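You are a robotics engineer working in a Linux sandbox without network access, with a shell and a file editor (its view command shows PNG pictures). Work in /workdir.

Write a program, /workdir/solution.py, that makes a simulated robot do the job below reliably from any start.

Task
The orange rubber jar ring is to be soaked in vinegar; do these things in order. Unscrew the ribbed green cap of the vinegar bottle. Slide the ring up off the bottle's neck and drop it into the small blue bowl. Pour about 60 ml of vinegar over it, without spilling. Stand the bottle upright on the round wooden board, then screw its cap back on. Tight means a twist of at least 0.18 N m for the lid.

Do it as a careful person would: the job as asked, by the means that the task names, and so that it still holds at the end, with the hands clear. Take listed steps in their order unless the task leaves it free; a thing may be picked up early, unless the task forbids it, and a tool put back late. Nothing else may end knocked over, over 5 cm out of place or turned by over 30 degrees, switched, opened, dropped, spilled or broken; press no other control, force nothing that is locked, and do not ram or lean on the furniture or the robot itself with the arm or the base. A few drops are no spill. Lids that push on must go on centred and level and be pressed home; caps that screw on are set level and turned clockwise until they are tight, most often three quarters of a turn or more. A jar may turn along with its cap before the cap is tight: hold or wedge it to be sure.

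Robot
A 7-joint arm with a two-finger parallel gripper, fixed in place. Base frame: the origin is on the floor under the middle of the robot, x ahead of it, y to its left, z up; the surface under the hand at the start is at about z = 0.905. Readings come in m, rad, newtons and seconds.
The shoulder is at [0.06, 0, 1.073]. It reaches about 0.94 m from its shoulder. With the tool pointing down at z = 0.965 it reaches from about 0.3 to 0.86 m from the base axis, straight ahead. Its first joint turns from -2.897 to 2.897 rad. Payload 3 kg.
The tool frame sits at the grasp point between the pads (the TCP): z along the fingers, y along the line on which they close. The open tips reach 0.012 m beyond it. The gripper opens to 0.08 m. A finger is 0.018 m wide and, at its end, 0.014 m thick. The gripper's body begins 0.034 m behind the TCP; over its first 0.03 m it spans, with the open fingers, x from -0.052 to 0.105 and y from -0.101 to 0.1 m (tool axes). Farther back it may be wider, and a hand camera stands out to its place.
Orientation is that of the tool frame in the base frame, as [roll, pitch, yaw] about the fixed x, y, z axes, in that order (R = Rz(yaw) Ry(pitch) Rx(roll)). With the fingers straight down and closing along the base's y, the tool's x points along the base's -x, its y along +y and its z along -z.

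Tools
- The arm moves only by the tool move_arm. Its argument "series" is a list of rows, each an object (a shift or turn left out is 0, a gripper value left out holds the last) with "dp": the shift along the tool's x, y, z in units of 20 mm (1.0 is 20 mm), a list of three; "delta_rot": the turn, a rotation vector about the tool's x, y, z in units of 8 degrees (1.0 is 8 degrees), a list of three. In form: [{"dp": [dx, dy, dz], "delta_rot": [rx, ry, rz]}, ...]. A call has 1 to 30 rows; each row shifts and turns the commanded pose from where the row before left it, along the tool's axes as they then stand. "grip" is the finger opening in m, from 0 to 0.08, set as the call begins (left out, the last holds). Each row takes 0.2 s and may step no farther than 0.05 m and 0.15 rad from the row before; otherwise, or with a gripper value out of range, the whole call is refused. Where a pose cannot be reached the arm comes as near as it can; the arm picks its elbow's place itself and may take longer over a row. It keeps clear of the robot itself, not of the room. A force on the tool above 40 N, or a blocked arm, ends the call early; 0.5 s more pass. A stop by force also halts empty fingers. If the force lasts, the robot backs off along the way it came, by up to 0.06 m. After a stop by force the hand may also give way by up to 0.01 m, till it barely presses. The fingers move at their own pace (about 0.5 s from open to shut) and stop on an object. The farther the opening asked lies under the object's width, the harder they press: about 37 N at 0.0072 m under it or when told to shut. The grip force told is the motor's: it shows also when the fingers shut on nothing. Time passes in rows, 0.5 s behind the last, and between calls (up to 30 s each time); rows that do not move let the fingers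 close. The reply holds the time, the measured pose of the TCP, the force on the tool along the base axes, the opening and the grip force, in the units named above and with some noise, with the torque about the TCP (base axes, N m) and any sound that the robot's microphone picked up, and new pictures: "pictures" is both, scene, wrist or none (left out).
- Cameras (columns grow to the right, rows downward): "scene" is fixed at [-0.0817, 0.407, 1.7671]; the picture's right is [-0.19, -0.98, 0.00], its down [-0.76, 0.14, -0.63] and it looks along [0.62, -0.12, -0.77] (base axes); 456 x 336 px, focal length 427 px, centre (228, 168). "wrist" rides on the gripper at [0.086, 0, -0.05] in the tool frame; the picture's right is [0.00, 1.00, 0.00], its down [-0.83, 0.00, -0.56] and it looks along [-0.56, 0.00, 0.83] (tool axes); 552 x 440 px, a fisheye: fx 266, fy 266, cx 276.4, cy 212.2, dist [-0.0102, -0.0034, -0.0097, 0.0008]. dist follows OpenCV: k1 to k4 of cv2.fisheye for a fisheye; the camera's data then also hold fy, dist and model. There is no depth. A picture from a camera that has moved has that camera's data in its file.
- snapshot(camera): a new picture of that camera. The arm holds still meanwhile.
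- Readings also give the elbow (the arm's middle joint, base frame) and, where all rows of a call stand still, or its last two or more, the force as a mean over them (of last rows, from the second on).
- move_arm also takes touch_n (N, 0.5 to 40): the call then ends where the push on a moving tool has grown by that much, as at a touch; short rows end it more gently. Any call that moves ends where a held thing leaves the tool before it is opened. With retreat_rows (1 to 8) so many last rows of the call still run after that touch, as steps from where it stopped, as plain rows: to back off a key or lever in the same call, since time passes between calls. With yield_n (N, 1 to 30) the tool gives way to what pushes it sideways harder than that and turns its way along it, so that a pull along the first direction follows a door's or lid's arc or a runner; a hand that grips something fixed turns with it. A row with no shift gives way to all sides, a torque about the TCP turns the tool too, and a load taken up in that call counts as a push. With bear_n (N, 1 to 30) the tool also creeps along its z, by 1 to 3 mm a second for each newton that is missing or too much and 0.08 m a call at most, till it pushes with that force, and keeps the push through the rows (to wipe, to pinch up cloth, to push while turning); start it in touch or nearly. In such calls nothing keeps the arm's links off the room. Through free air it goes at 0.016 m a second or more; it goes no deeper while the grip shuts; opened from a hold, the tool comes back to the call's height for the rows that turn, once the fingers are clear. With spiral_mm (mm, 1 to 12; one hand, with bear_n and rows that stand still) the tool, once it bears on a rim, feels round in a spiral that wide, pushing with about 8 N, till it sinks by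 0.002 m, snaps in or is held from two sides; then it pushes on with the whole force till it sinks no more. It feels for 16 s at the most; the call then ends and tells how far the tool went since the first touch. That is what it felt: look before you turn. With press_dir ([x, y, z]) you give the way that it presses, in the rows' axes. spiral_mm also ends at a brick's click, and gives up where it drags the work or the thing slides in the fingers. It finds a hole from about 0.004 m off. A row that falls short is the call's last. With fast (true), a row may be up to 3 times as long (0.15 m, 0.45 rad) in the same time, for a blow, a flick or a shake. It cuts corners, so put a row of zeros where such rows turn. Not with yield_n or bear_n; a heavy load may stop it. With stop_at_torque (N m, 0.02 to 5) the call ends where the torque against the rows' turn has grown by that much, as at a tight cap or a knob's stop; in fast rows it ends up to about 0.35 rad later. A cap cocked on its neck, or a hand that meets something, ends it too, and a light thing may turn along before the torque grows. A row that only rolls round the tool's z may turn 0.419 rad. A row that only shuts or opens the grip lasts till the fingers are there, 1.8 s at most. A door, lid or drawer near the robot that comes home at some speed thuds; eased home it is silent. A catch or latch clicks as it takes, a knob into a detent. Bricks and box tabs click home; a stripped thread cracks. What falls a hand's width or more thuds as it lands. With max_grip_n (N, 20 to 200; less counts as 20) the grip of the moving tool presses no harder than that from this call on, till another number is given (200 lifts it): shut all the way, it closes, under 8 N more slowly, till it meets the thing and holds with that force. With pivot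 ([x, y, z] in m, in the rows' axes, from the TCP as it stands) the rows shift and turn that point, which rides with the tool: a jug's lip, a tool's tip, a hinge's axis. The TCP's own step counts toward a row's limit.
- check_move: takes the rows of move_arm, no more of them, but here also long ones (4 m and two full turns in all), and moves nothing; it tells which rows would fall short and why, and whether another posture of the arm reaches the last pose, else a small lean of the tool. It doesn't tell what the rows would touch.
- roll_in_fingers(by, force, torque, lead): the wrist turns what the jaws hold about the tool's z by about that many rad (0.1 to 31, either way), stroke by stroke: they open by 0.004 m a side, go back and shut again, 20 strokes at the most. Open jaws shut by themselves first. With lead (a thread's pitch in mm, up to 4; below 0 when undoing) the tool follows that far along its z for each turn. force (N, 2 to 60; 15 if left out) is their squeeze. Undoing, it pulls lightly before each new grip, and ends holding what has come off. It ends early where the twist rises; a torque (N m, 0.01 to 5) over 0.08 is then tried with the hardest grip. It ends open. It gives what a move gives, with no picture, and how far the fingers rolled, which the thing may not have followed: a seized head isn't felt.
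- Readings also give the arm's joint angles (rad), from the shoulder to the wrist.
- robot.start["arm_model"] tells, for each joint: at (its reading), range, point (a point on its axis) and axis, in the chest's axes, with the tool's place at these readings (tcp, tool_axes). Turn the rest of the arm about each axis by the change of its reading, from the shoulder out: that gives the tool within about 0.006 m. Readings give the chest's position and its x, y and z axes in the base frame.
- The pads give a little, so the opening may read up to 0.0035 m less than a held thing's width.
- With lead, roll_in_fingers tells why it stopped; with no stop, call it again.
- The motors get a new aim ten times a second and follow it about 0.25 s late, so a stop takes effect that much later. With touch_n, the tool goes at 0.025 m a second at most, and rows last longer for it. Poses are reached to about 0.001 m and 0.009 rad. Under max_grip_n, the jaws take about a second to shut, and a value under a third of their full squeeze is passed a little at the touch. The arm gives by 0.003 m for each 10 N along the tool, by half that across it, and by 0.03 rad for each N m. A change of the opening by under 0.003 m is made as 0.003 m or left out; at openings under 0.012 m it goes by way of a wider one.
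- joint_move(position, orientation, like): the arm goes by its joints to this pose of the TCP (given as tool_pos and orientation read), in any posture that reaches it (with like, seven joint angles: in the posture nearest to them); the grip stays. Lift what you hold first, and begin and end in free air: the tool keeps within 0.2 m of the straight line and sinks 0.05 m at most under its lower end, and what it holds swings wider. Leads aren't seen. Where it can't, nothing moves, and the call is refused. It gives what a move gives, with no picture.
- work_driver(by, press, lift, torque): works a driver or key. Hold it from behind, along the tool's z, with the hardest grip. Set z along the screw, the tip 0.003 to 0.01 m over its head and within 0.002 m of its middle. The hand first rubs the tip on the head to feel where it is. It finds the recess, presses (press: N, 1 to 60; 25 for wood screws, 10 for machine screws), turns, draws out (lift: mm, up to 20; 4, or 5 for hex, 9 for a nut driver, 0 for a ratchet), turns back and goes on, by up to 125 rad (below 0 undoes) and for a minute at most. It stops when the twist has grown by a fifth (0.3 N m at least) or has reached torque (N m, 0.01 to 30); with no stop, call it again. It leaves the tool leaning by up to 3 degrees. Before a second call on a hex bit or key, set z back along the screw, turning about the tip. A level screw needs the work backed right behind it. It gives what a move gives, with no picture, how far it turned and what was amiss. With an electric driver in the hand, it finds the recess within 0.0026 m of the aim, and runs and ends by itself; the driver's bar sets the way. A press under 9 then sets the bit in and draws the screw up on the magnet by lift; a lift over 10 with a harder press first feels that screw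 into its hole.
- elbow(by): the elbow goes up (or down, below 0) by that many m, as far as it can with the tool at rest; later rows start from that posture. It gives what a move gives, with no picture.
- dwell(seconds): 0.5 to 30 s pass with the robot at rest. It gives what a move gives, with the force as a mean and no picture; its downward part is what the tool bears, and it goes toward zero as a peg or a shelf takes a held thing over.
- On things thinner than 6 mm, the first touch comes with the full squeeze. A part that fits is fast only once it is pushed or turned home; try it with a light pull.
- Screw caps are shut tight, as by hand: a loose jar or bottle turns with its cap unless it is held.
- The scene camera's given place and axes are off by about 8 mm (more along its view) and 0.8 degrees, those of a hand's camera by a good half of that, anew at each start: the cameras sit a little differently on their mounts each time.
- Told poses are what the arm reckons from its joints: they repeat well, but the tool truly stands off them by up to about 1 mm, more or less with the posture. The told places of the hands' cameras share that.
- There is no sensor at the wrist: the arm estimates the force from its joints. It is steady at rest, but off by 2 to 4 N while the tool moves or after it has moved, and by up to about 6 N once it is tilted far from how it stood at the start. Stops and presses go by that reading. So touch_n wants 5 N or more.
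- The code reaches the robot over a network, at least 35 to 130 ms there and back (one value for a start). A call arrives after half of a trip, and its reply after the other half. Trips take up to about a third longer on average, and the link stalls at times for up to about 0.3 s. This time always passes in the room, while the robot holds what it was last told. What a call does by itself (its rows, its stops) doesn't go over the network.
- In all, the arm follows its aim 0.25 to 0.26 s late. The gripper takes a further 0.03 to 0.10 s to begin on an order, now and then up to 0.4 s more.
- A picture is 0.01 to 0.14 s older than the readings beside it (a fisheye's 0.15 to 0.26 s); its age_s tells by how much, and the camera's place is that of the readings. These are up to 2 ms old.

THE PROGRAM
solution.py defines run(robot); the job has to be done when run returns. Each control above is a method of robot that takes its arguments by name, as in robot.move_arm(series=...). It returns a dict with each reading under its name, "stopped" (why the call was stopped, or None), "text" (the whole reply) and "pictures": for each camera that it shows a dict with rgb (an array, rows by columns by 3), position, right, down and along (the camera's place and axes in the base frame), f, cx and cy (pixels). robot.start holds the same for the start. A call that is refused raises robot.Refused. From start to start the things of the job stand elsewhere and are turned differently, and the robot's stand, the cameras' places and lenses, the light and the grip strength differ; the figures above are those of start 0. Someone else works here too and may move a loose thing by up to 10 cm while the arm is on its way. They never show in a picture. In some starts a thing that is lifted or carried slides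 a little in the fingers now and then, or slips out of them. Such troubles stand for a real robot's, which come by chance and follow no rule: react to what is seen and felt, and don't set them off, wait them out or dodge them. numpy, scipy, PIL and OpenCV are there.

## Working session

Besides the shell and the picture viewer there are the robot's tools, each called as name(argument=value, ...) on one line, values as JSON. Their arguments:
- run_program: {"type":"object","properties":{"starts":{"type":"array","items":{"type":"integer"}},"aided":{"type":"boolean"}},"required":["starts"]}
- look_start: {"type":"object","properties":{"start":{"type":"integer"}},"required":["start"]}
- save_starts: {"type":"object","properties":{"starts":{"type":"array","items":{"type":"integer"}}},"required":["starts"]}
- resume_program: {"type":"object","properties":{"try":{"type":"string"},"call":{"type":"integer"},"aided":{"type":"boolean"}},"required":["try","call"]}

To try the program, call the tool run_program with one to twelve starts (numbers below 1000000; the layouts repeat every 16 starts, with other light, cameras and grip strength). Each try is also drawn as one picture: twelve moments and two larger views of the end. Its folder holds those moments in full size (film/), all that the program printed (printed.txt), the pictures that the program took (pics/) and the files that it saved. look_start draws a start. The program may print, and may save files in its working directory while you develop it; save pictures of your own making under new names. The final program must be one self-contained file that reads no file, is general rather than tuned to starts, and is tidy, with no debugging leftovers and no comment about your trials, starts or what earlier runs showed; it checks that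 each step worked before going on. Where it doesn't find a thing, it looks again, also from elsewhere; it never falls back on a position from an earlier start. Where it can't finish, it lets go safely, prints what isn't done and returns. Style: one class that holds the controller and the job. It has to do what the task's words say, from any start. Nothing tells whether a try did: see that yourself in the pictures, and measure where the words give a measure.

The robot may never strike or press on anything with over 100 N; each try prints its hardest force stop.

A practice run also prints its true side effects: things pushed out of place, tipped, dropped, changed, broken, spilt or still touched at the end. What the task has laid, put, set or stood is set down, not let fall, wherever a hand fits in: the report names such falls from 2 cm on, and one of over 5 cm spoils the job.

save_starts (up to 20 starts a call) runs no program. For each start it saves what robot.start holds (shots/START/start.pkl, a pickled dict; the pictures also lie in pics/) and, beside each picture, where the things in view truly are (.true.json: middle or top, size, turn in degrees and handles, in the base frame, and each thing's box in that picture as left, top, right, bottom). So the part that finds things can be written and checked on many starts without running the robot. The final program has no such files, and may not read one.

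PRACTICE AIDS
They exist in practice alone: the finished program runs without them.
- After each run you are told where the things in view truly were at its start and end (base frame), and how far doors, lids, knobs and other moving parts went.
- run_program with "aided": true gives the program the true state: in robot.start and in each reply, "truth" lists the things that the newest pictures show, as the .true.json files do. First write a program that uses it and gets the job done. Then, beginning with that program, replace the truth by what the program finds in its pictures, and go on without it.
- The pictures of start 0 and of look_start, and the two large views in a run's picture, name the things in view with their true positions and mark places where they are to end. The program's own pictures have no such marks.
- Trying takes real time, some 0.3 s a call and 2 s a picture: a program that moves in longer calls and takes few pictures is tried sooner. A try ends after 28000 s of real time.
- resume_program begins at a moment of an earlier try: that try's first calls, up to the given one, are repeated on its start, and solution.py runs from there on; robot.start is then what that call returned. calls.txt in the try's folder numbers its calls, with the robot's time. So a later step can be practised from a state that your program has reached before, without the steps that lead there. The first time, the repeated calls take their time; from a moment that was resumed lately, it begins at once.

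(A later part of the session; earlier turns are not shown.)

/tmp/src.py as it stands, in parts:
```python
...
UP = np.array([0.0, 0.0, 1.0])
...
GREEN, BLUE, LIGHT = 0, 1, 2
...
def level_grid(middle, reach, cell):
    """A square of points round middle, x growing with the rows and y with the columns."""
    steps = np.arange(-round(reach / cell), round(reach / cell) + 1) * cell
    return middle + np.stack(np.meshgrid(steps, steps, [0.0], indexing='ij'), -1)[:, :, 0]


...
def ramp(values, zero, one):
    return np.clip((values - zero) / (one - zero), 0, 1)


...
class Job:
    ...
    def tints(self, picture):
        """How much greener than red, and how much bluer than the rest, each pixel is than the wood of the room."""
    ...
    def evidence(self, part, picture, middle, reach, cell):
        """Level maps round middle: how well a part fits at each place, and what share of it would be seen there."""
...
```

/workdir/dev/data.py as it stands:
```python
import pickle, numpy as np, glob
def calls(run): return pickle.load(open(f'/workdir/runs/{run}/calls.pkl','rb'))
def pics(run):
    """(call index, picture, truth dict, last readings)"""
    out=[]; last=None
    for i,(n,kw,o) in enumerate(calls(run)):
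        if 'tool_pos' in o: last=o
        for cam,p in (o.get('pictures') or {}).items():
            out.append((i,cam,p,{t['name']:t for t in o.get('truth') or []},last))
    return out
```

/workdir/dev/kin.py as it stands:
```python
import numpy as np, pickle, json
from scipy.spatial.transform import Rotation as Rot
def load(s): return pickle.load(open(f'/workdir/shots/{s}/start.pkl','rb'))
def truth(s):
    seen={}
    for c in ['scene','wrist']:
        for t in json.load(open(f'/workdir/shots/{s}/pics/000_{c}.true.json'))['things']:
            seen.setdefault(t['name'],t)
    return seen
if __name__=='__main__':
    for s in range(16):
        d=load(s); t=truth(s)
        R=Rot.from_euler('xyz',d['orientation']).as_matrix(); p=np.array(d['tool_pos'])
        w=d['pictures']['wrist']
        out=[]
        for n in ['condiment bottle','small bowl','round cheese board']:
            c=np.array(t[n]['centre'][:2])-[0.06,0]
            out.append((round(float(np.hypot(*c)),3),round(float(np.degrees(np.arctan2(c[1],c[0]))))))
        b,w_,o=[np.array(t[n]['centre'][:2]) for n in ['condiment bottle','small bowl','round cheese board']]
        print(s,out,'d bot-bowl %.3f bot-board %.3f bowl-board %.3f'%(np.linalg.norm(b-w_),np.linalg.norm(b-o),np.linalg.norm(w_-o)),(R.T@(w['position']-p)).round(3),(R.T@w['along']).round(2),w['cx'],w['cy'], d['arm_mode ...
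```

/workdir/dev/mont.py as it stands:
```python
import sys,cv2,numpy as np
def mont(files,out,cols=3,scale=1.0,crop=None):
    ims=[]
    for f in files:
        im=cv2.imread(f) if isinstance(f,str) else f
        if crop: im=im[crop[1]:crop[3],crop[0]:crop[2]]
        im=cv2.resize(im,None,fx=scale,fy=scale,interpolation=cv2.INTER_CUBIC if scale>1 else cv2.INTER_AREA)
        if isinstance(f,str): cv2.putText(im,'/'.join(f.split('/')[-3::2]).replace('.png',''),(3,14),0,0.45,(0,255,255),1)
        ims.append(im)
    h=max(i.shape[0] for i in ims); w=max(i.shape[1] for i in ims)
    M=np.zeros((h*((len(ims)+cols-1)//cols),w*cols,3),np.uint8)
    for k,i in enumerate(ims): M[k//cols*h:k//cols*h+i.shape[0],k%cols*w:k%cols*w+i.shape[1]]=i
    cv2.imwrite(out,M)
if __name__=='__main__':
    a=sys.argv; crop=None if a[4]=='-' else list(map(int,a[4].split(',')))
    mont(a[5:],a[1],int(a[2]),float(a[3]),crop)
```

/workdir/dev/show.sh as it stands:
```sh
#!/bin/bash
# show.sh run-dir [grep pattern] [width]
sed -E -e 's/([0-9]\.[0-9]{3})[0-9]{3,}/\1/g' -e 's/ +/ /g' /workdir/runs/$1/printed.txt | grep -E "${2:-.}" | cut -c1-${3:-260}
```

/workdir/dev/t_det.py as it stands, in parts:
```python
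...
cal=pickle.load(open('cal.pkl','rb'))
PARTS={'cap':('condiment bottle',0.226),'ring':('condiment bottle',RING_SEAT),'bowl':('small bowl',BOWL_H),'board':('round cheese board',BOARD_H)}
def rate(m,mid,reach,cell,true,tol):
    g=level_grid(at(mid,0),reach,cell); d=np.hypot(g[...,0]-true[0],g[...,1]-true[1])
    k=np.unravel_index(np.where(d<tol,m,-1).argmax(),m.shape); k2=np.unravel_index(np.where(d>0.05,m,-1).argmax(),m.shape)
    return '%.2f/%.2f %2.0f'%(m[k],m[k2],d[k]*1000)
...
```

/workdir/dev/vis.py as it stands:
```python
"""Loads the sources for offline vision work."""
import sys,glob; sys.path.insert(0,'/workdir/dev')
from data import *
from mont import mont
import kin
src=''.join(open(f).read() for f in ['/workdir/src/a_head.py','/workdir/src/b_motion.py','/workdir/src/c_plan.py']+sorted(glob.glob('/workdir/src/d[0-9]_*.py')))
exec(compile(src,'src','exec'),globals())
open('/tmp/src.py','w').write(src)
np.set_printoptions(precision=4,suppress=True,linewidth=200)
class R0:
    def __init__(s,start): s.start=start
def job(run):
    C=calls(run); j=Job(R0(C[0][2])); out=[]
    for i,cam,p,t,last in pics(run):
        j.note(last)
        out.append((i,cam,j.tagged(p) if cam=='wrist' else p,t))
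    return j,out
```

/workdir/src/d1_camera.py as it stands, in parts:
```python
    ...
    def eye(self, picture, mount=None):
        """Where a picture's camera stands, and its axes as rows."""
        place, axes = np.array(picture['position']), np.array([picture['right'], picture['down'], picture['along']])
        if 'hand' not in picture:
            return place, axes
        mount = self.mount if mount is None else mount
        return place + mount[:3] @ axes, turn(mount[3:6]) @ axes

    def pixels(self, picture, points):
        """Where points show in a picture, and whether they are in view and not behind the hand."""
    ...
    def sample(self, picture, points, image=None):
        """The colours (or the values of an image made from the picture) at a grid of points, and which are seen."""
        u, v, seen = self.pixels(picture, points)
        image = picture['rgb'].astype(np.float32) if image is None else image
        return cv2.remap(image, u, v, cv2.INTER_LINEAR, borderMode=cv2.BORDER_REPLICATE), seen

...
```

View /workdir/start0/pics/000_scene.png

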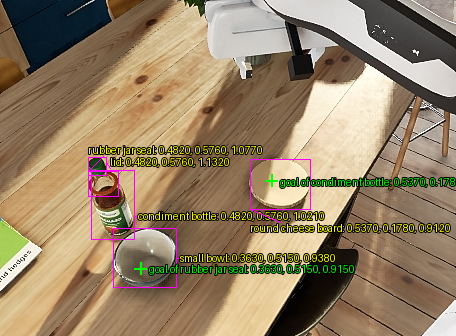

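```bash
cd /workdir; python3 dev/mont.py /tmp/a.png 6 0.55 - $(ls runs/014_start1/pics/*wrist.png | tail -n +6); dev/show.sh 014_start1 . 230 | head -150
```

```text
[0] 0.0s >> survey [ 0.28 -0.55 0.14 1.86 0.07 1.83 0.42] | p [0.3636 0.1662 1.3566] F [0.0, 0.0, 0.0] T [0.0, 0.0, 0.0] w 0.0802 0.0 con[0.547, 0.392, 1.021] y179 t0 lid[0.547, 0.392, 1.132] y179 t0 rub[0.547, 0.392, 1.077] y179 
[9] 6.5s >> uncap [ 0.68 -0.15 -0.04 1.69 -0. 1.6 -2.88] | p [0.4658 0.2981 1.2849] F [-1.1, 0.8, 0.1] T [-0.04, 0.0, -0.07] w 0.0802 0.0 con[0.547, 0.392, 1.021] y179 t0 lid[0.547, 0.392, 1.132] y179 t0 rub[0.547, 0.392, 1.077] y
[15] 17.6s unscrew [35. 35.] -0.032 | p [0.5472 0.3923 1.1377] F [-3.1, -1.1, 31.0] T [0.0, 0.26, -0.03] w 0.0304 41.3 con[0.547, 0.393, 1.021] y179 t0 lid[0.547, 0.393, 1.133] y-146 t0 rub[0.547, 0.393, 1.078] y179 t0
[16] 20.6s unscrew [200. 200.] -0.149 | p [0.5472 0.3925 1.1398] F [-0.3, -0.6, 10.4] T [-0.09, 0.23, -0.15] w 0.0304 41.6 con[0.547, 0.393, 1.021] y180 t0 lid[0.547, 0.393, 1.135] y18 t0 rub[0.547, 0.393, 1.078] y180 t0
[23] 31.3s unscrew [175.573 375.573] -0.091 | p [0.5474 0.3921 1.1403] F [0.2, 1.4, 11.8] T [0.18, 0.04, -0.09] w 0.0308 41.2 con[0.547, 0.392, 1.022] y180 t0 lid[0.547, 0.392, 1.136] y-166 t1 rub[0.547, 0.392, 1.078] y180 t0
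[27] 34.6s >> park_cap [ 0.46 0.08 0.23 1.62 -0.02 1.44 -2.35] | p [0.5162 0.3673 1.2066] F [-1.6, 0.7, 0.2] T [-0.02, -0.06, -0.04] w 0.0308 40.3 con[0.547, 0.393, 1.021] y180 t0 lid[0.515, 0.367, 1.202] y-166 t1 rub[0.547, 0.393
 [32] move_arm stopped in row 1: the force on the tool changed by as much as was asked; the commanded pose now lies on the row's line, as far along as the tool got
[35] 42.6s >> take_ring [ 0.58 -0.24 0.02 2.5 0.01 0.87 -1.75] | p [0.4243 0.2504 1.0092] F [-0.2, 0.7, -0.8] T [-0.09, 0.09, -0.09] w 0.0798 0.1 con[0.547, 0.393, 1.021] y180 t0 lid[0.425, 0.251, 0.914] y154 t0 rub[0.547, 0.393, 
[42] 50.2s ring gripped | p [0.5471 0.3926 1.0766] F [-2.3, -0.4, 4.8] T [0.17, 0.72, 0.12] w 0.0551 41.2 con[0.547, 0.393, 1.022] y180 t0 lid[0.425, 0.251, 0.914] y154 t0 rub[0.547, 0.393, 1.078] y180 t0
[44] 51.7s ring up | p [0.5472 0.3929 1.126 ] F [0.2, 0.7, 1.8] T [0.14, 0.51, -0.06] w 0.0551 40.6 con[0.547, 0.393, 1.021] y180 t0 lid[0.425, 0.251, 0.914] y154 t0 rub[0.547, 0.393, 1.127] y180 t0
 [45] move_arm stopped in row 6: the held thing left the tool; the commanded pose is now the measured one
[47] 54.0s ring up | p [0.547 0.393 1.1496] F [-1.8, -0.5, 3.4] T [0.08, 0.69, 0.06] w 0.0391 1.3 con[0.547, 0.393, 1.021] y180 t0 lid[0.425, 0.251, 0.914] y154 t0 rub[0.547, 0.393, 1.147] y-178 t1
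[49] 55.6s ring up | p [0.5469 0.3931 1.2083] F [-2.2, 1.3, 4.8] T [0.14, 0.85, -0.04] w 0.0391 1.8 con[0.547, 0.393, 1.021] y180 t0 lid[0.425, 0.251, 0.914] y154 t0 rub[0.547, 0.393, 1.206] y-178 t1
[49] 55.6s >> drop_ring [ 0.99 0.08 -0. 2.03 -1.68 1.38 -1.02] | p [0.5469 0.3931 1.2083] F [-2.2, 1.3, 4.8] T [0.14, 0.85, -0.04] w 0.0391 1.8 con[0.547, 0.393, 1.021] y180 t0 lid[0.425, 0.251, 0.914] y154 t0 rub[0.547, 0.393, 1.
[56] 62.8s ring dropped | p [0.2712 0.4017 1.1255] F [-0.6, 1.4, 1.2] T [-0.1, 0.22, -0.06] w 0.0802 0.1 con[0.547, 0.393, 1.021] y180 t0 lid[0.425, 0.251, 0.914] y154 t0 rub[0.261, 0.408, 0.916] y171 t5
[56] 62.8s >> take_bottle [ 1.34 -0.2 0.04 2.22 -0.73 1.46 -1.03] | p [0.2712 0.4017 1.1255] F [-0.6, 1.4, 1.2] T [-0.1, 0.22, -0.06] w 0.0802 0.1 con[0.547, 0.393, 1.021] y180 t0 lid[0.425, 0.251, 0.914] y154 t0 rub[0.261, 0.408,
[56] 62.8s sides {1: np.float64(2.255), -1: np.float64(2.417)} | p [0.2712 0.4017 1.1255] F [-0.6, 1.4, 1.2] T [-0.1, 0.22, -0.06] w 0.0802 0.1 con[0.547, 0.393, 1.021] y180 t0 lid[0.425, 0.251, 0.914] y154 t0 rub[0.261, 0.408, 0.
[66] 73.9s bottle up | p [0.5474 0.3897 1.0995] F [-2.5, 0.2, -6.0] T [0.04, 0.14, -0.05] w 0.0646 40.6 con[0.547, 0.392, 1.101] y180 t0 lid[0.425, 0.251, 0.914] y154 t0 rub[0.261, 0.408, 0.916] y171 t5
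[66] 73.9s >> pour [0.24 0.23 0.13 2.09 1.7 1.39 0.8 ] | p [0.5474 0.3897 1.0995] F [-2.5, 0.2, -6.0] T [0.04, 0.14, -0.05] w 0.0646 40.6 con[0.547, 0.392, 1.101] y180 t0 lid[0.425, 0.251, 0.914] y154 t0 rub[0.261, 0.408, 0.916] y
[73] 82.1s pour 67.0 [-1.95 -1.84 -5.29] 0.0 0.0 | p [0.3765 0.4762 1.0301] F [-2.0, -1.8, -5.3] T [-0.17, 0.13, -0.09] w 0.0646 41.0 con[0.374, 0.477, 1.031] y-169 t66 lid[0.425, 0.251, 0.914] y154 t0 rub[0.261, 0.408, 0.916] y17
[76] 85.0s pour 70.0 [-2.36 -0.52 -7.4 ] 0.0 0.0 | p [0.3766 0.4763 1.0302] F [-2.4, -0.5, -7.4] T [-0.03, 0.34, -0.08] w 0.0646 41.3 con[0.374, 0.477, 1.031] y-171 t70 lid[0.425, 0.251, 0.914] y154 t0 rub[0.261, 0.408, 0.916] y17
[79] 87.8s pour 73.0 [-3.22 -0.98 -6.16] 0.0 0.0 | p [0.3765 0.4765 1.0298] F [-3.2, -0.9, -6.1] T [-0.2, 0.26, -0.17] w 0.0646 40.7 con[0.374, 0.477, 1.03] y-176 t73 lid[0.425, 0.251, 0.914] y154 t0 rub[0.261, 0.408, 0.916] y171 
[82] 90.7s pour 76.0 [-2.55 -2.5 -5.12] 0.0 0.0 | p [0.3766 0.4766 1.0301] F [-2.6, -2.5, -5.1] T [-0.2, 0.17, -0.18] w 0.0646 41.3 con[0.374, 0.478, 1.03] y179 t76 lid[0.425, 0.251, 0.914] y154 t0 rub[0.261, 0.408, 0.916] y171 t5
[85] 93.5s pour 79.0 [-3.51 -0.91 -6.87] 2.0 4.4 | p [0.3765 0.4766 1.0296] F [-3.5, -1.0, -6.9] T [0.01, 0.27, -0.12] w 0.0646 41.4 con[0.374, 0.478, 1.03] y173 t79 lid[0.425, 0.251, 0.914] y154 t0 rub[0.261, 0.408, 0.916] y171 t
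[88] 96.3s pour 80.5 [-2.47 -2.3 -7.82] -25.3 -49.1 | p [0.3765 0.4769 1.0299] F [-2.4, -2.4, -7.8] T [0.24, 0.33, -0.12] w 0.0646 40.1 con[0.374, 0.478, 1.03] y169 t80 lid[0.425, 0.251, 0.914] y154 t0 rub[0.261, 0.408, 0.916] y17
[91] 99.2s pour 83.5 [-3.3 -2.59 -5.56] 10.1 -43.4 | p [0.3765 0.4769 1.0296] F [-3.3, -2.6, -5.5] T [-0.1, 0.25, -0.19] w 0.0646 40.6 con[0.374, 0.478, 1.03] y159 t83 lid[0.425, 0.251, 0.914] y154 t0 rub[0.269, 0.402, 0.917] y-14
[92] 100.2s pour 83.5 [-3.31 -2.59 -5.5 ] 6.1 -37.3 | p [0.3765 0.4769 1.0296] F [-3.3, -2.7, -5.4] T [-0.11, 0.23, -0.19] w 0.0646 41.0 con[0.374, 0.478, 1.03] y159 t83 lid[0.425, 0.251, 0.914] y154 t0 rub[0.264, 0.405, 0.914] y-
[93] 101.3s pour 83.5 [-3.3 -2.59 -5.44] 5.5 -31.2 | p [0.3765 0.4769 1.0296] F [-3.3, -2.5, -5.4] T [-0.11, 0.24, -0.19] w 0.0646 40.8 con[0.374, 0.478, 1.03] y159 t83 lid[0.425, 0.251, 0.914] y154 t0 rub[0.263, 0.406, 0.915] y-1
[94] 102.3s pour 83.5 [-3.3 -2.58 -5.4 ] 4.0 -27.2 | p [0.3765 0.4769 1.0296] F [-3.3, -2.6, -5.4] T [-0.1, 0.24, -0.2] w 0.0646 41.4 con[0.374, 0.478, 1.03] y159 t83 lid[0.425, 0.251, 0.914] y154 t0 rub[0.264, 0.406, 0.916] y-143
[95] 103.4s pour 83.5 [-3.31 -2.58 -5.36] 3.7 -23.2 | p [0.3765 0.4769 1.0296] F [-3.3, -2.6, -5.3] T [-0.11, 0.24, -0.19] w 0.0646 41.1 con[0.374, 0.478, 1.03] y159 t83 lid[0.425, 0.251, 0.914] y154 t0 rub[0.265, 0.407, 0.916] y-
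[96] 104.4s pour 83.5 [-3.31 -2.59 -5.35] 0.0 -23.2 | p [0.3765 0.4769 1.0296] F [-3.3, -2.6, -5.4] T [-0.1, 0.24, -0.2] w 0.0646 41.5 con[0.374, 0.478, 1.03] y159 t83 lid[0.425, 0.251, 0.914] y154 t0 rub[0.265, 0.407, 0.913] y-14
[99] 107.3s pour 86.5 [-2.51 -2.29 -5.91] 16.5 14.4 | p [0.3765 0.4763 1.03 ] F [-2.5, -2.3, -5.9] T [-0.1, 0.25, -0.19] w 0.0646 41.2 con[0.374, 0.477, 1.03] y144 t86 lid[0.425, 0.251, 0.914] y154 t0 rub[0.265, 0.407, 0.913] y-14
[100] 108.3s pour 86.5 [-2.5 -2.29 -5.8 ] 11.1 25.5 | p [0.3765 0.4763 1.03 ] F [-2.5, -2.3, -5.8] T [-0.1, 0.25, -0.19] w 0.0646 40.5 con[0.374, 0.477, 1.03] y144 t86 lid[0.425, 0.251, 0.914] y154 t0 rub[0.265, 0.407, 0.913] y-14
[101] 109.4s pour 86.5 [-2.5 -2.3 -5.72] 7.3 33.6 | p [0.3765 0.4763 1.03 ] F [-2.5, -2.3, -5.7] T [-0.1, 0.26, -0.19] w 0.0646 40.9 con[0.374, 0.477, 1.03] y144 t86 lid[0.425, 0.251, 0.914] y154 t0 rub[0.265, 0.407, 0.913] y-146 
[102] 110.4s pour 86.5 [-2.49 -2.29 -5.66] 6.1 39.6 | p [0.3765 0.4763 1.03 ] F [-2.5, -2.3, -5.6] T [-0.11, 0.24, -0.18] w 0.0646 41.1 con[0.374, 0.477, 1.03] y144 t86 lid[0.425, 0.251, 0.914] y154 t0 rub[0.265, 0.407, 0.913] y-1
[103] 111.5s pour 86.5 [-2.5 -2.29 -5.62] 3.7 43.7 | p [0.3765 0.4763 1.03 ] F [-2.5, -2.3, -5.6] T [-0.12, 0.26, -0.18] w 0.0646 40.9 con[0.374, 0.477, 1.03] y144 t86 lid[0.425, 0.251, 0.914] y154 t0 rub[0.265, 0.407, 0.913] y-14
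[104] 112.5s pour 86.5 [-2.52 -2.3 -5.58] 4.0 47.7 | p [0.3765 0.4763 1.03 ] F [-2.5, -2.3, -5.6] T [-0.1, 0.25, -0.19] w 0.0646 41.1 con[0.374, 0.477, 1.03] y144 t86 lid[0.425, 0.251, 0.914] y154 t0 rub[0.265, 0.407, 0.913] y-146
[105] 113.5s pour 86.5 [-2.51 -2.3 -5.56] 2.0 49.7 | p [0.3765 0.4763 1.03 ] F [-2.5, -2.4, -5.6] T [-0.09, 0.25, -0.19] w 0.0646 41.1 con[0.374, 0.477, 1.03] y144 t86 lid[0.425, 0.251, 0.914] y154 t0 rub[0.265, 0.407, 0.913] y-14
[108] 116.4s pour 88.0 [-2.3 -1.33 -5.95] 6.4 65.6 | p [0.3765 0.4764 1.0299] F [-2.3, -1.3, -5.9] T [-0.05, 0.23, -0.11] w 0.0646 40.6 con[0.374, 0.477, 1.03] y136 t88 lid[0.425, 0.251, 0.914] y154 t0 rub[0.265, 0.407, 0.913] y-1
[112] 120.3s poured 72.009 | p [0.3765 0.4757 1.1002] F [-3.8, -2.1, -5.3] T [0.05, 0.14, -0.26] w 0.0646 41.3 con[0.375, 0.478, 1.102] y-156 t0 lid[0.425, 0.251, 0.914] y154 t0 rub[0.265, 0.407, 0.913] y-146 t0
[112] 120.3s >> stand_bottle [0.34 0.17 0.3 2.19 1.57 1.5 0.78] | p [0.3765 0.4757 1.1002] F [-3.8, -2.1, -5.3] T [0.05, 0.14, -0.26] w 0.0646 41.3 con[0.375, 0.478, 1.102] y-156 t0 lid[0.425, 0.251, 0.914] y154 t0 rub[0.265, 0.40
 [116] move_arm stopped in row 1: the force on the tool changed by as much as was asked; the commanded pose now lies on the row's line, as far along as the tool got
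[116] 126.4s stood [-0.0001 -0.0002 -0.0001] | p [0.5854 0.0918 1.0339] F [-4.1, -0.3, -2.4] T [-0.03, 0.31, -0.2] w 0.0646 40.7 con[0.586, 0.094, 1.036] y161 t0 lid[0.425, 0.251, 0.914] y154 t0 rub[0.265, 0.407, 0.913] y-146 t0
[120] 130.3s >> check_bowl [-0.23 0. -0.19 2.18 1.42 1.78 0.95] | p [0.571 0.0082 1.1846] F [-2.1, -1.1, 0.6] T [0.12, 0.22, -0.05] w 0.0794 0.0 con[0.585, 0.094, 1.035] y161 t0 lid[0.425, 0.251, 0.914] y154 t0 rub[0.265, 0.407, 0
[123] 133.1s >> recap [ 0.33 -0.32 0.52 2.3 0.69 1.33 1.1 ] | p [0.2639 0.4057 1.1053] F [-0.2, 0.3, -0.5] T [0.04, -0.04, -0.03] w 0.0794 0.0 con[0.585, 0.094, 1.035] y161 t0 lid[0.425, 0.251, 0.914] y154 t0 rub[0.265, 0.407, 0.9
 [137] move_arm stopped in row 1: the force on the tool changed by as much as was asked; the commanded pose now lies on the row's line, as far along as the tool got
[137] 149.1s seated [-0.0002 0.0004 0.0154] | p [0.5848 0.0944 1.1669] F [-1.0, 2.6, 2.0] T [-0.22, -0.07, -0.03] w 0.0308 41.0 con[0.585, 0.094, 1.035] y161 t0 lid[0.585, 0.095, 1.161] y-61 t0 rub[0.265, 0.407, 0.913] y-146 t0
[139] 151.7s screw 35.0 -0.118 [0.0003 0.0002 0.0038] | p [0.5853 0.0942 1.1553] F [-0.2, 2.2, 10.4] T [-0.26, -0.01, -0.12] w 0.0308 40.3 con[0.585, 0.094, 1.035] y160 t0 lid[0.585, 0.094, 1.149] y-96 t0 rub[0.265, 0.407, 0.913] 
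[141] 153.5s screw 70.0 -0.108 [ 0.0005 -0.0001 0.0035] | p [0.5855 0.0939 1.155 ] F [-1.2, 0.6, 8.9] T [-0.23, -0.17, -0.11] w 0.0308 40.9 con[0.585, 0.094, 1.035] y160 t0 lid[0.585, 0.094, 1.149] y-131 t0 rub[0.265, 0.407, 0.913
[143] 155.4s screw 105.0 -0.020 [ 0.0004 -0.0003 0.003 ] | p [0.5854 0.0937 1.1545] F [0.1, -1.3, 11.0] T [0.04, -0.05, -0.02] w 0.0308 40.6 con[0.585, 0.094, 1.035] y160 t0 lid[0.585, 0.094, 1.148] y-166 t0 rub[0.265, 0.407, 0.91
[145] 157.2s screw 140.0 -0.060 [ 0.0006 -0.0004 0.0026] | p [0.5856 0.0936 1.1541] F [-1.1, 0.8, 9.8] T [-0.19, -0.07, -0.06] w 0.0308 40.9 con[0.585, 0.094, 1.035] y160 t0 lid[0.585, 0.094, 1.148] y159 t0 rub[0.265, 0.407, 0.913
[147] 159.0s screw 175.0 -0.067 [ 0.0002 -0.0003 0.0021] | p [0.5852 0.0937 1.1536] F [-1.4, -0.3, 28.2] T [-0.13, 0.31, -0.07] w 0.0308 41.2 con[0.585, 0.094, 1.035] y160 t0 lid[0.585, 0.094, 1.148] y124 t0 rub[0.265, 0.407, 0.91
[149] 160.6s screw 200.0 -0.044 [ 0.0003 -0.0001 0.0018] | p [0.5853 0.0939 1.1533] F [-2.6, 0.0, 26.9] T [-0.36, 0.06, -0.05] w 0.0308 40.6 con[0.585, 0.094, 1.035] y160 t0 lid[0.585, 0.094, 1.147] y98 t0 rub[0.265, 0.407, 0.913]
[157] 170.5s screw 235.0 -0.007 [0.0004 0.0001 0.0013] | p [0.5854 0.0941 1.1528] F [-3.1, 1.3, 28.3] T [-0.34, 0.48, -0.01] w 0.0308 41.2 con[0.585, 0.094, 1.035] y159 t0 lid[0.585, 0.094, 1.147] y63 t0 rub[0.265, 0.407, 0.913] y
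[159] 172.3s screw 270.0 0.018 [ 0.0005 -0.0002 0.0009] | p [0.5855 0.0938 1.1524] F [-2.5, 2.8, 27.4] T [-0.24, 0.58, 0.02] w 0.0308 41.0 con[0.585, 0.094, 1.035] y159 t0 lid[0.585, 0.094, 1.147] y29 t1 rub[0.265, 0.407, 0.913] y
[161] 174.2s screw 305.0 0.103 [ 0. -0.0003 0.0007] | p [0.585 0.0937 1.1522] F [-1.9, 1.3, 28.5] T [0.18, 0.44, 0.11] w 0.0308 41.5 con[0.584, 0.093, 1.035] y150 t0 lid[0.584, 0.094, 1.146] y-5 t0 rub[0.265, 0.407, 0.913] y-146 t
[163] 176.0s screw 340.0 0.171 [0.0009 0.001 0.0005] | p [0.5859 0.095 1.152 ] F [-2.7, 2.2, 27.3] T [0.42, 0.06, 0.18] w 0.0308 41.1 con[0.585, 0.095, 1.035] y117 t0 lid[0.585, 0.095, 1.146] y-40 t0 rub[0.265, 0.407, 0.913] y-146
[165] 177.8s screw 375.0 0.206 [0.0012 0.0005 0.0005] | p [0.5862 0.0945 1.152 ] F [0.1, 2.1, 28.6] T [0.2, -0.21, 0.21] w 0.0308 40.7 con[0.585, 0.095, 1.035] y82 t0 lid[0.586, 0.095, 1.146] y-75 t0 rub[0.265, 0.407, 0.913] y-146
[167] 179.4s screw 400.0 0.198 [ 0.0022 -0.0008 0.0006] | p [0.5872 0.0932 1.1521] F [1.1, 2.1, 29.0] T [-0.3, -0.33, 0.19] w 0.0308 41.3 con[0.587, 0.094, 1.035] y56 t0 lid[0.587, 0.094, 1.146] y-100 t0 rub[0.265, 0.407, 0.913] y
[175] 188.7s screw 435.0 0.198 [-0.0004 -0.001 0.0004] | p [0.5846 0.093 1.1519] F [-2.5, -0.1, 27.9] T [-0.27, 0.87, 0.2] w 0.0308 40.6 con[0.585, 0.092, 1.035] y22 t0 lid[0.585, 0.092, 1.146] y-135 t1 rub[0.265, 0.407, 0.913] y-
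[177] 190.5s screw 470.0 0.184 [-0.0002 0.0006 0.0006] | p [0.5848 0.0946 1.1521] F [-4.3, 0.7, 27.3] T [0.01, 0.74, 0.19] w 0.0308 41.1 con[0.584, 0.093, 1.035] y-13 t0 lid[0.584, 0.093, 1.146] y-169 t1 rub[0.265, 0.407, 0.913] y
[179] 192.3s screw 505.000 0.179 [0. 0.0013 0.0005] | p [0.585 0.0953 1.152 ] F [-1.6, 2.3, 29.3] T [0.35, 0.6, 0.19] w 0.0308 40.6 con[0.583, 0.094, 1.035] y-48 t0 lid[0.583, 0.095, 1.146] y156 t1 rub[0.265, 0.407, 0.913] y-146 t
[181] 194.1s screw 540.0 0.192 [0. 0.0013 0.0005] | p [0.585 0.0953 1.152 ] F [-1.2, 4.6, 28.3] T [0.24, 0.21, 0.2] w 0.0308 41.0 con[0.583, 0.096, 1.035] y-82 t0 lid[0.583, 0.096, 1.146] y121 t0 rub[0.265, 0.407, 0.913] y-146 t0
[183] 195.9s screw 575.000 0.209 [0.0015 0.0014 0.0005] | p [0.5865 0.0954 1.152 ] F [-0.7, 2.5, 28.5] T [0.13, -0.32, 0.21] w 0.0308 41.3 con[0.585, 0.097, 1.035] y-117 t0 lid[0.585, 0.096, 1.146] y86 t0 rub[0.265, 0.407, 0.913] 
[185] 197.5s screw 600.0 0.126 [0.0015 0.0003 0.0007] | p [0.5865 0.0943 1.1522] F [0.6, 0.4, 28.4] T [0.13, -0.18, 0.13] w 0.0308 40.9 con[0.585, 0.096, 1.035] y-142 t0 lid[0.585, 0.096, 1.146] y61 t0 rub[0.265, 0.407, 0.913] y-1
```

View /tmp/a.png

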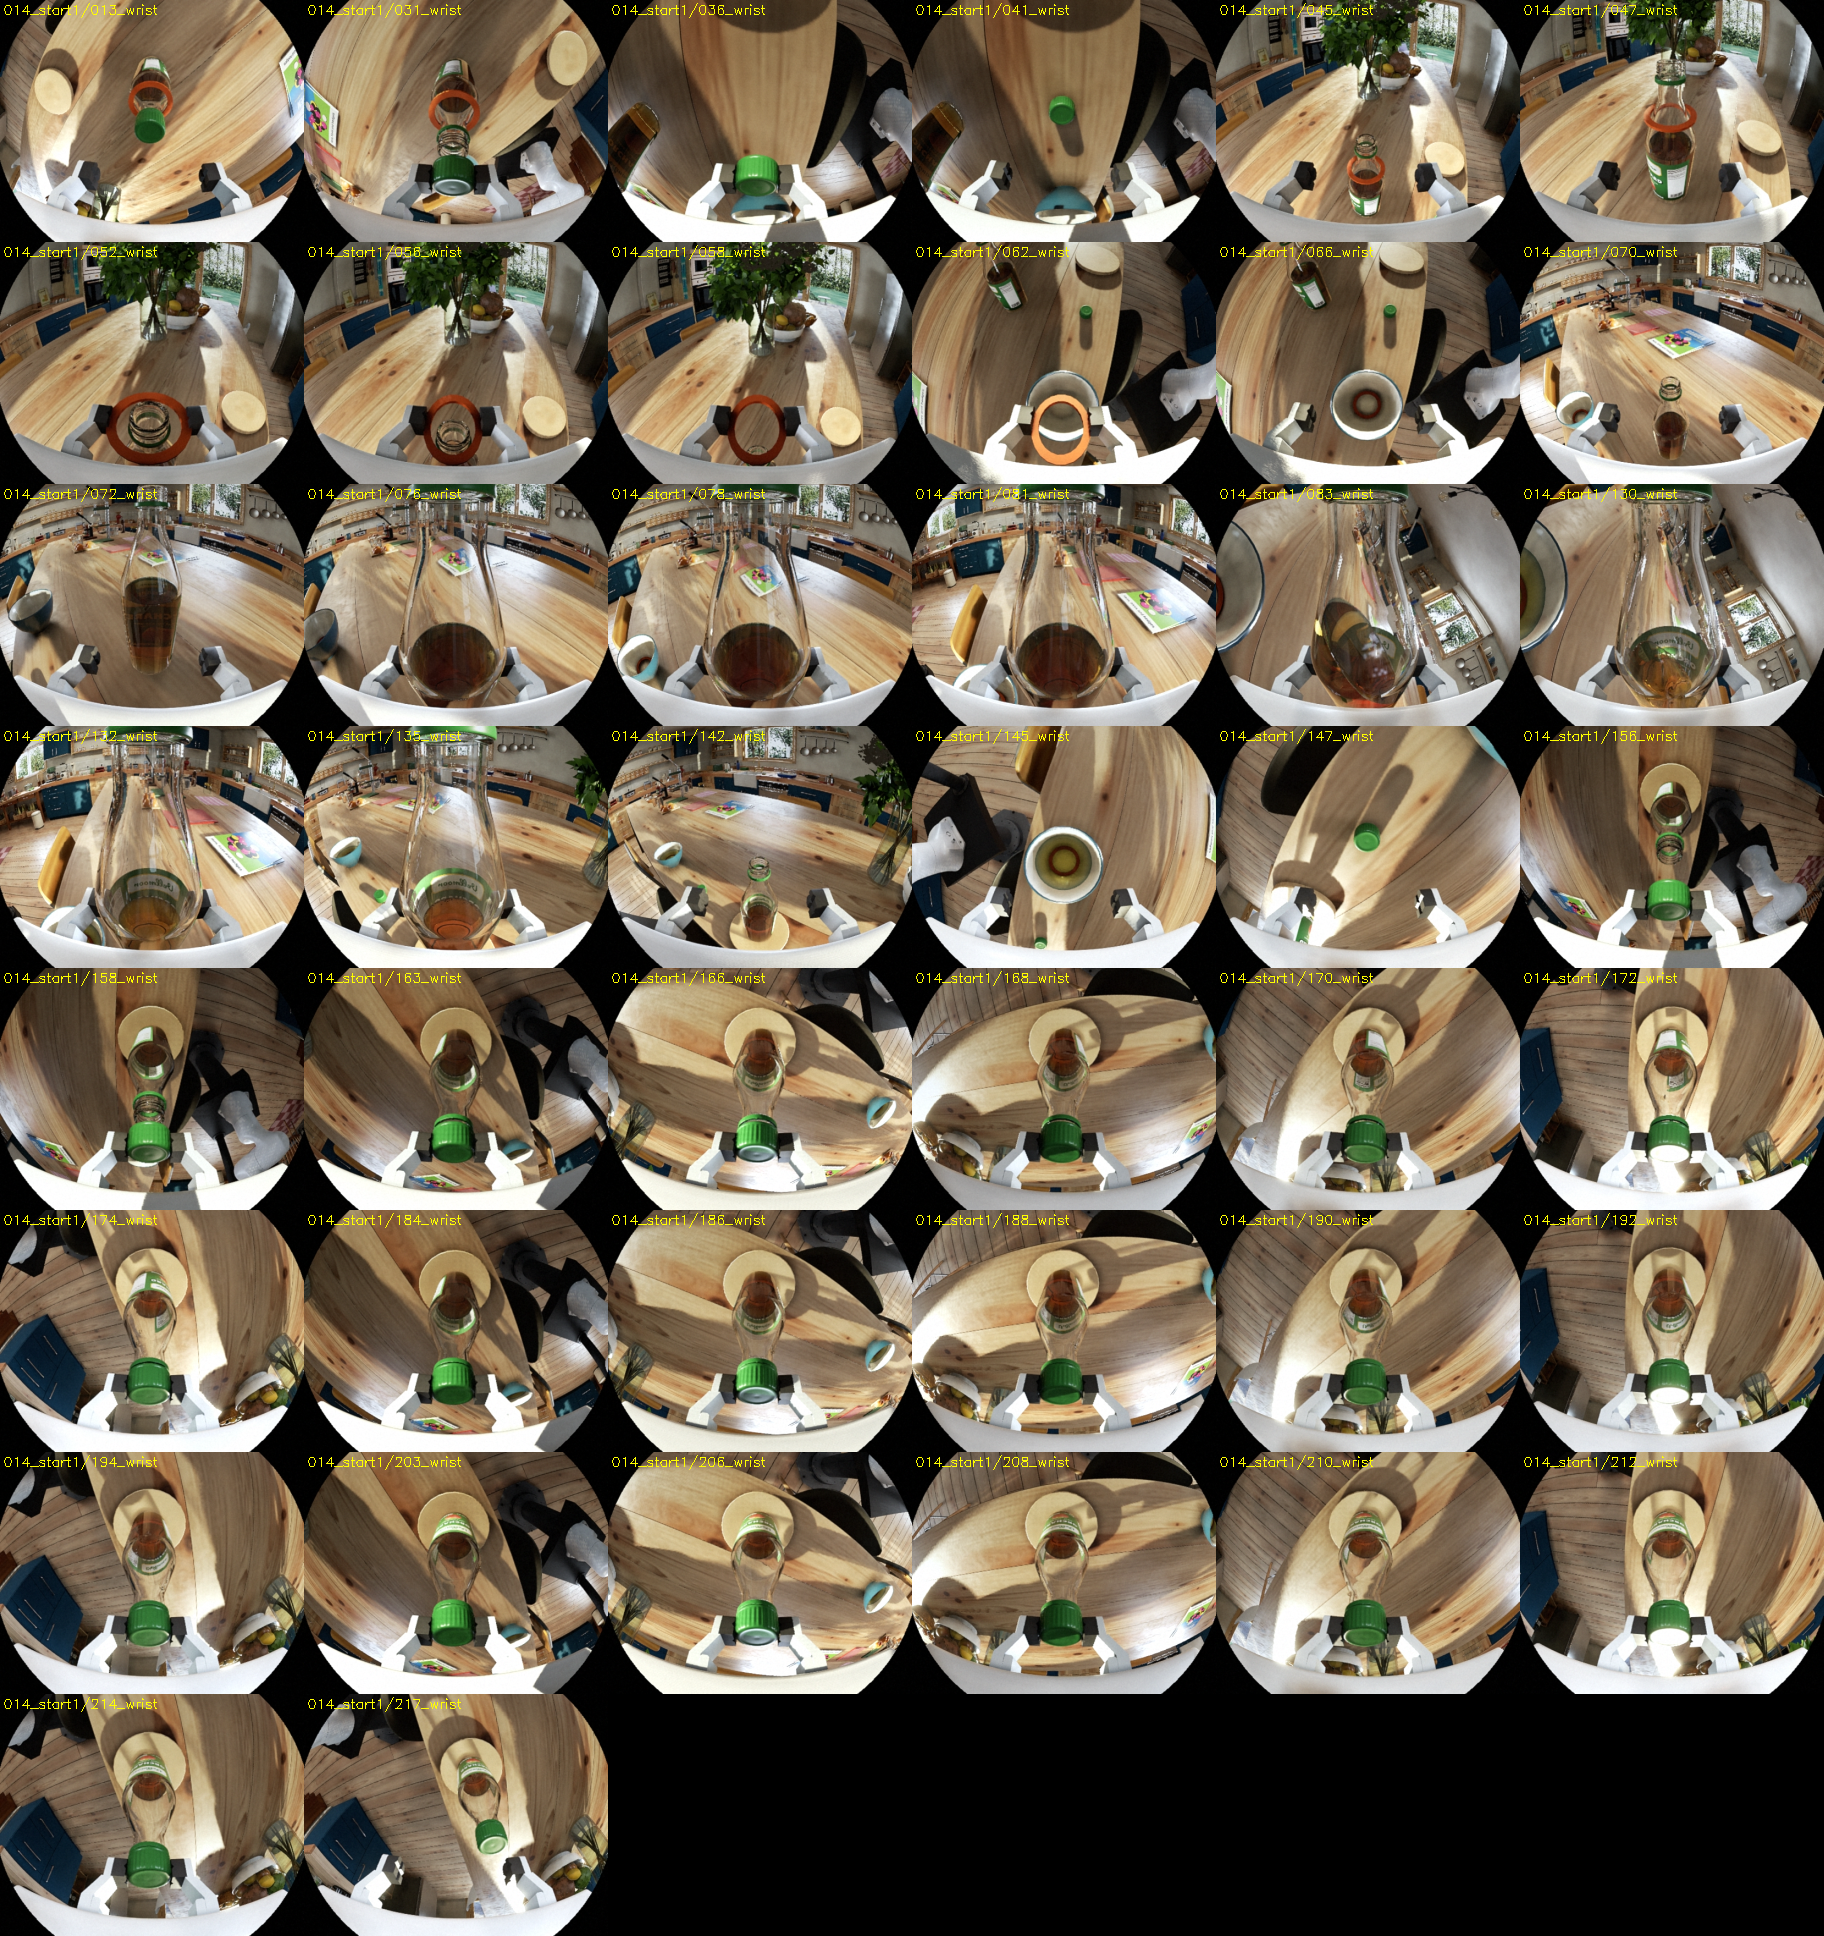

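```bash
cd /workdir/dev; cat > t_band0.py <<'E'
from vis import *
ims=[]
for run in ['014_start1','014_start4','014_start7','014_start10','014_start12','014_start3']:
    j,P=job(run); n=0
    for i,c,p,t in P:
        if c!='wrist' or 'condiment bottle' not in t: continue
        b=np.array(t['condiment bottle']['centre']); foot=b-[0,0,0.1165]
        lid=t.get('lid')
        if lid and np.linalg.norm(np.array(lid['centre'])-b-[0,0,0.111])<0.035: continue
        if t['condiment bottle']['tilt']>2 or abs(p['hand'][2]-0.0646)<0.002: continue
        band=foot+[0,0,0.214]; d=np.linalg.norm(j.eye(p)[0]-band)
        u,v,s=j.pixels(p,band[None,None])
        if not s[0,0] or d>0.3: continue
        h=int(266*0.04/d); M=np.float32([[110/h,0,110-u[0,0]*110/h],[0,110/h,110-v[0,0]*110/h]])
        im=cv2.warpAffine(p['rgb'][...,::-1].copy(),M,(220,220),flags=cv2.INTER_CUBIC)
        cv2.putText(im,'%s/%d %.2f'%(run[9:],i,d),(2,12),0,0.4,(0,255,255),1); ims.append(im)
print(len(ims)); mont(ims,'/tmp/a.png',8,1)
E
python3 t_band0.py
```

```text
42
```

View /tmp/a.png

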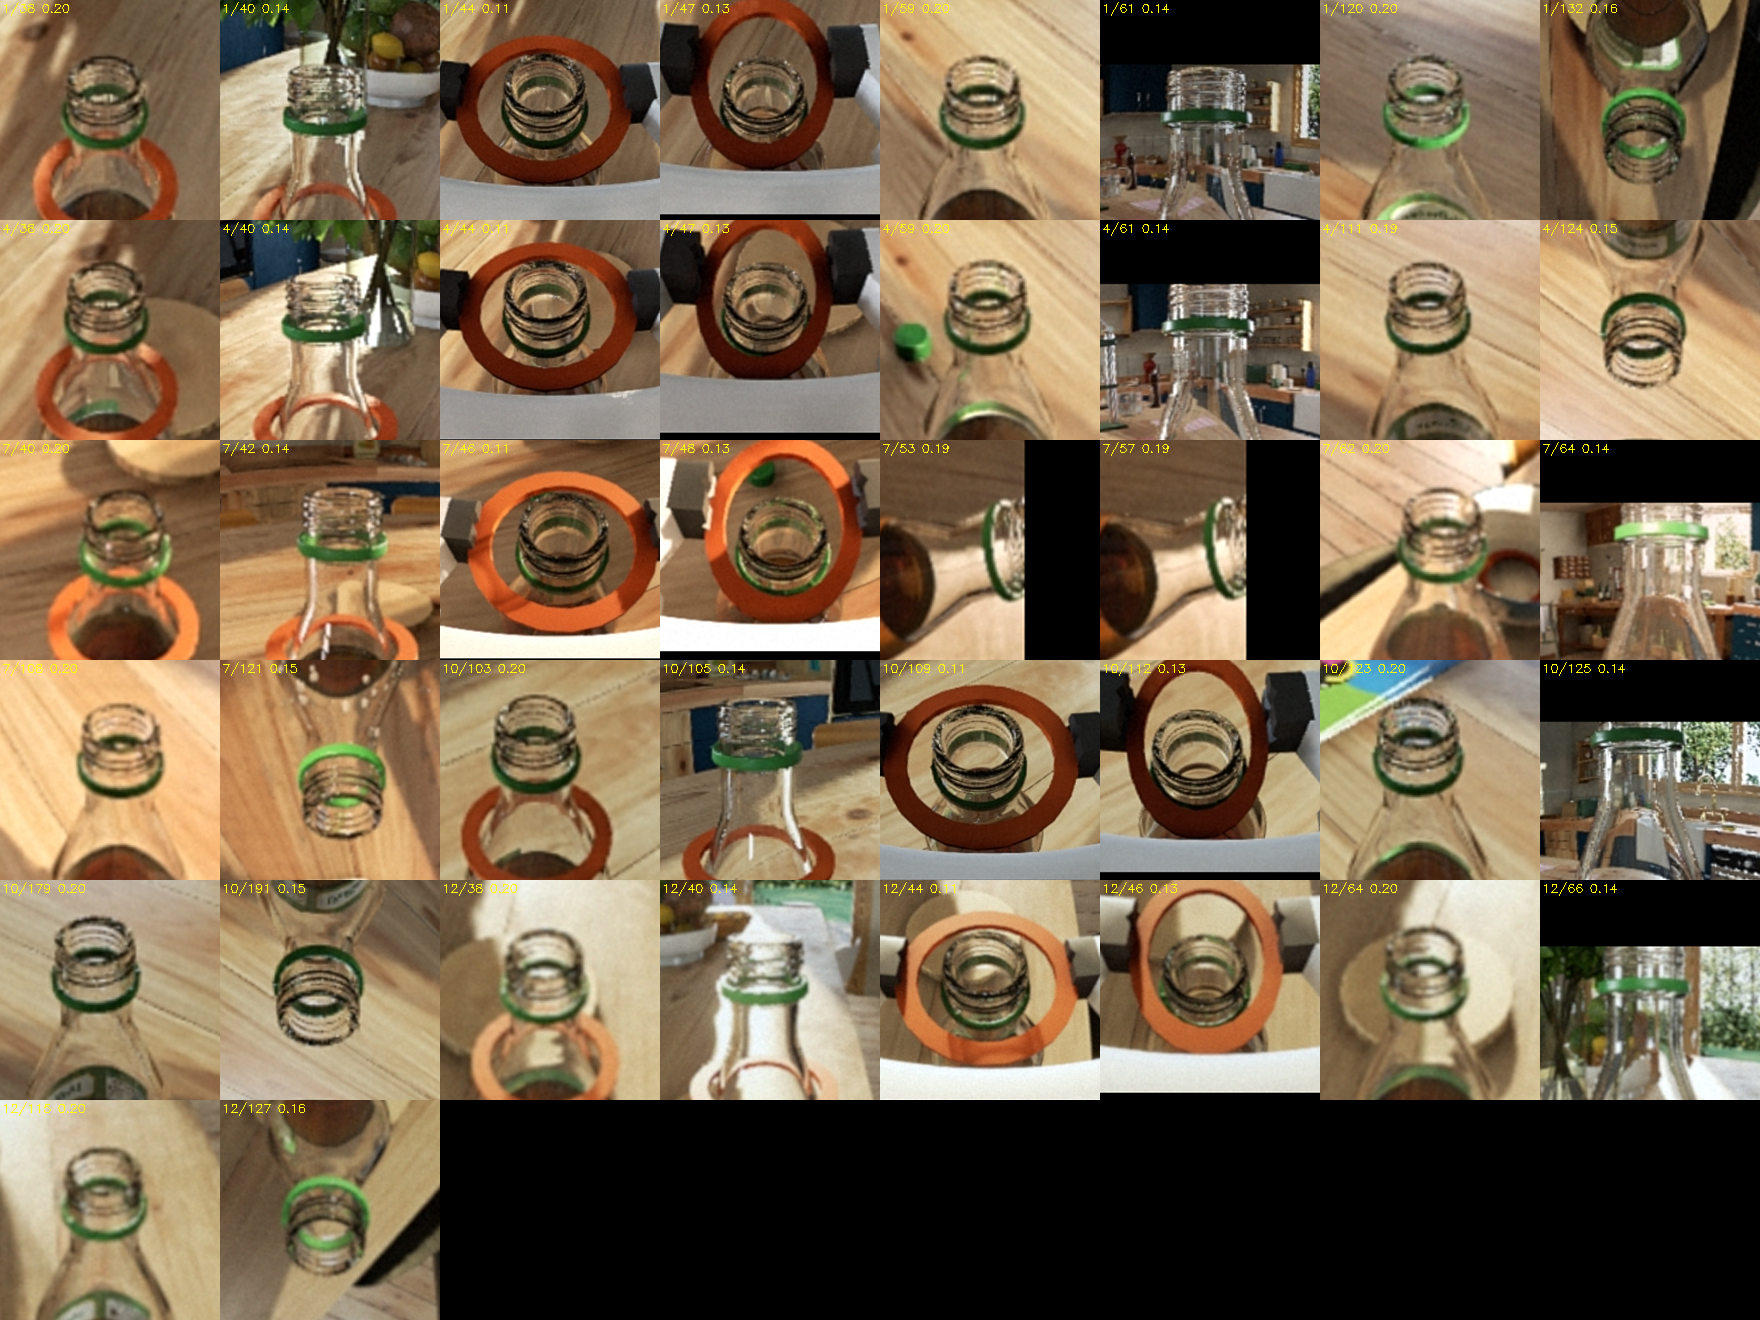

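```bash
cd /workdir/dev; cat > t_band1.py <<'E'
from vis import *
from t_det import rate
def ridge(j,p,mid,reach,cell):
    g=level_grid(mid,reach,cell); eye=j.eye(p)[0]; G=j.tints(p)[...,GREEN].copy()
    ray=g-eye; head=np.arctan2(-ray[...,1],-ray[...,0]); ray/=np.linalg.norm(ray,axis=2,keepdims=True)
    tot=0; n=0
    for phi in np.radians(np.linspace(-90,90,11)):
        out=np.dstack([np.cos(head+phi),np.sin(head+phi),0*head])
        nrm=np.cross(np.cross(UP,out),ray); nrm/=np.linalg.norm(nrm,axis=2,keepdims=True)+1e-9
        (a,s),(b,_),(c,_)=(j.sample(p,g+0.0148*out+k*0.0045*nrm,G) for k in (0,1,-1))
        tot=tot+ramp(a-np.maximum(b,c),0.0,0.3)*ramp(a,0.1,0.3)*s; n=n+s
    return tot/11,n/11
for run in ['014_start1','014_start4','014_start7','014_start10','014_start12','014_start3']:
    j,P=job(run); n=0
    j.tints(P[1][2])
    for i,c,p,t in P:
        if c!='wrist' or 'condiment bottle' not in t: continue
        b=np.array(t['condiment bottle']['centre']); foot=b-[0,0,0.1165]
        lid=t.get('lid')
        if lid and np.linalg.norm(np.array(lid['centre'])-b-[0,0,0.111])<0.035: continue
        if t['condiment bottle']['tilt']>2 or abs(p['hand'][2]-0.0646)<0.002: continue
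        band=foot+[0,0,0.212]; d=np.linalg.norm(j.eye(p)[0]-band)
        u,v,s=j.pixels(p,band[None,None])
        if not s[0,0] or d>0.6 or j.eye(p)[0][2]<band[2]+0.03: continue
        m,sn=j.evidence('band',p,band,0.2,0.001)
        m2,sn2=ridge(j,p,band,0.2,0.002)
        print(run,i,'d%.2f el%2.0f'%(d,np.degrees(np.arcsin((j.eye(p)[0][2]-band[2])/d))),rate(m,band,0.2,0.001,b,0.015),'|',rate(m2,band,0.2,0.002,b,0.015))
E
python3 t_band1.py
```

```text
014_start1 38 d0.20 el47 0.68/0.28  2 | 0.94/0.36  2
014_start1 40 d0.14 el19 0.07/0.24  5 | 0.88/0.57  4
014_start1 44 d0.11 el62 0.51/0.17  2 | 0.55/0.23  2
014_start1 47 d0.13 el67 0.28/0.16  9 | 0.09/0.15  4
014_start1 59 d0.20 el47 0.62/0.33  3 | 0.75/0.49  4
014_start1 120 d0.20 el46 0.65/0.32  2 | 0.93/0.38  2
014_start1 132 d0.16 el57 0.79/0.27  8 | 1.00/0.46 10
014_start4 38 d0.20 el47 0.72/0.25  7 | 0.81/0.38  8
014_start4 40 d0.14 el19 0.03/0.27 12 | 0.96/0.56 14
014_start4 44 d0.11 el63 0.69/0.18  6 | 0.71/0.18  6
014_start4 47 d0.13 el67 0.31/0.20 14 | 0.40/0.03  6
014_start4 59 d0.20 el47 0.69/0.31  7 | 0.65/0.43  6
014_start4 111 d0.19 el46 0.64/0.31  7 | 0.79/0.53  8
014_start4 124 d0.16 el49 0.63/0.33  2 | 0.87/0.69  3
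014_start7 40 d0.20 el47 0.76/0.23  5 | 0.98/0.25  6
014_start7 42 d0.14 el19 0.06/0.29 12 | 0.92/0.87 14
014_start7 46 d0.11 el63 0.70/0.25  4 | 0.80/0.24  4
014_start7 48 d0.13 el67 0.41/0.18  4 | 0.48/0.26  4
014_start7 53 d0.19 el33 0.36/0.40 15 | 0.70/0.53 14
014_start7 57 d0.19 el33 0.20/0.39 11 | 0.38/0.41 14
014_start7 62 d0.20 el47 0.67/0.28  5 | 0.87/0.30  4
014_start7 108 d0.20 el45 0.66/0.31  6 | 0.80/0.57  6
014_start7 121 d0.16 el43 0.66/0.37  7 | 0.99/0.71  6
014_start10 103 d0.20 el46 0.68/0.34 10 | 0.85/0.41  8
014_start10 105 d0.14 el19 0.04/0.28 14 | 0.08/0.66 14
014_start10 109 d0.11 el63 0.65/0.21  4 | 0.61/0.22  4
014_start10 112 d0.13 el68 0.22/0.17  4 | 0.09/0.22 10
014_start10 123 d0.20 el47 0.68/0.49  9 | 0.87/0.60  7
014_start10 179 d0.20 el45 0.64/0.33 10 | 0.92/0.58  9
014_start10 191 d0.16 el49 0.72/0.38  4 | 0.99/0.66  4
014_start12 38 d0.20 el47 0.58/0.28  3 | 0.72/0.36  4
014_start12 40 d0.14 el19 0.03/0.24 15 | 0.90/0.54  9
014_start12 44 d0.11 el63 0.57/0.25  2 | 0.82/0.27  2
014_start12 46 d0.13 el67 0.27/0.31  2 | 0.25/0.26  4
014_start12 64 d0.20 el47 0.63/0.29  4 | 0.72/0.34  4
014_start12 115 d0.20 el45 0.71/0.35  4 | 0.80/0.29  4
014_start12 127 d0.16 el57 0.78/0.31  4 | 1.00/0.57  4
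```

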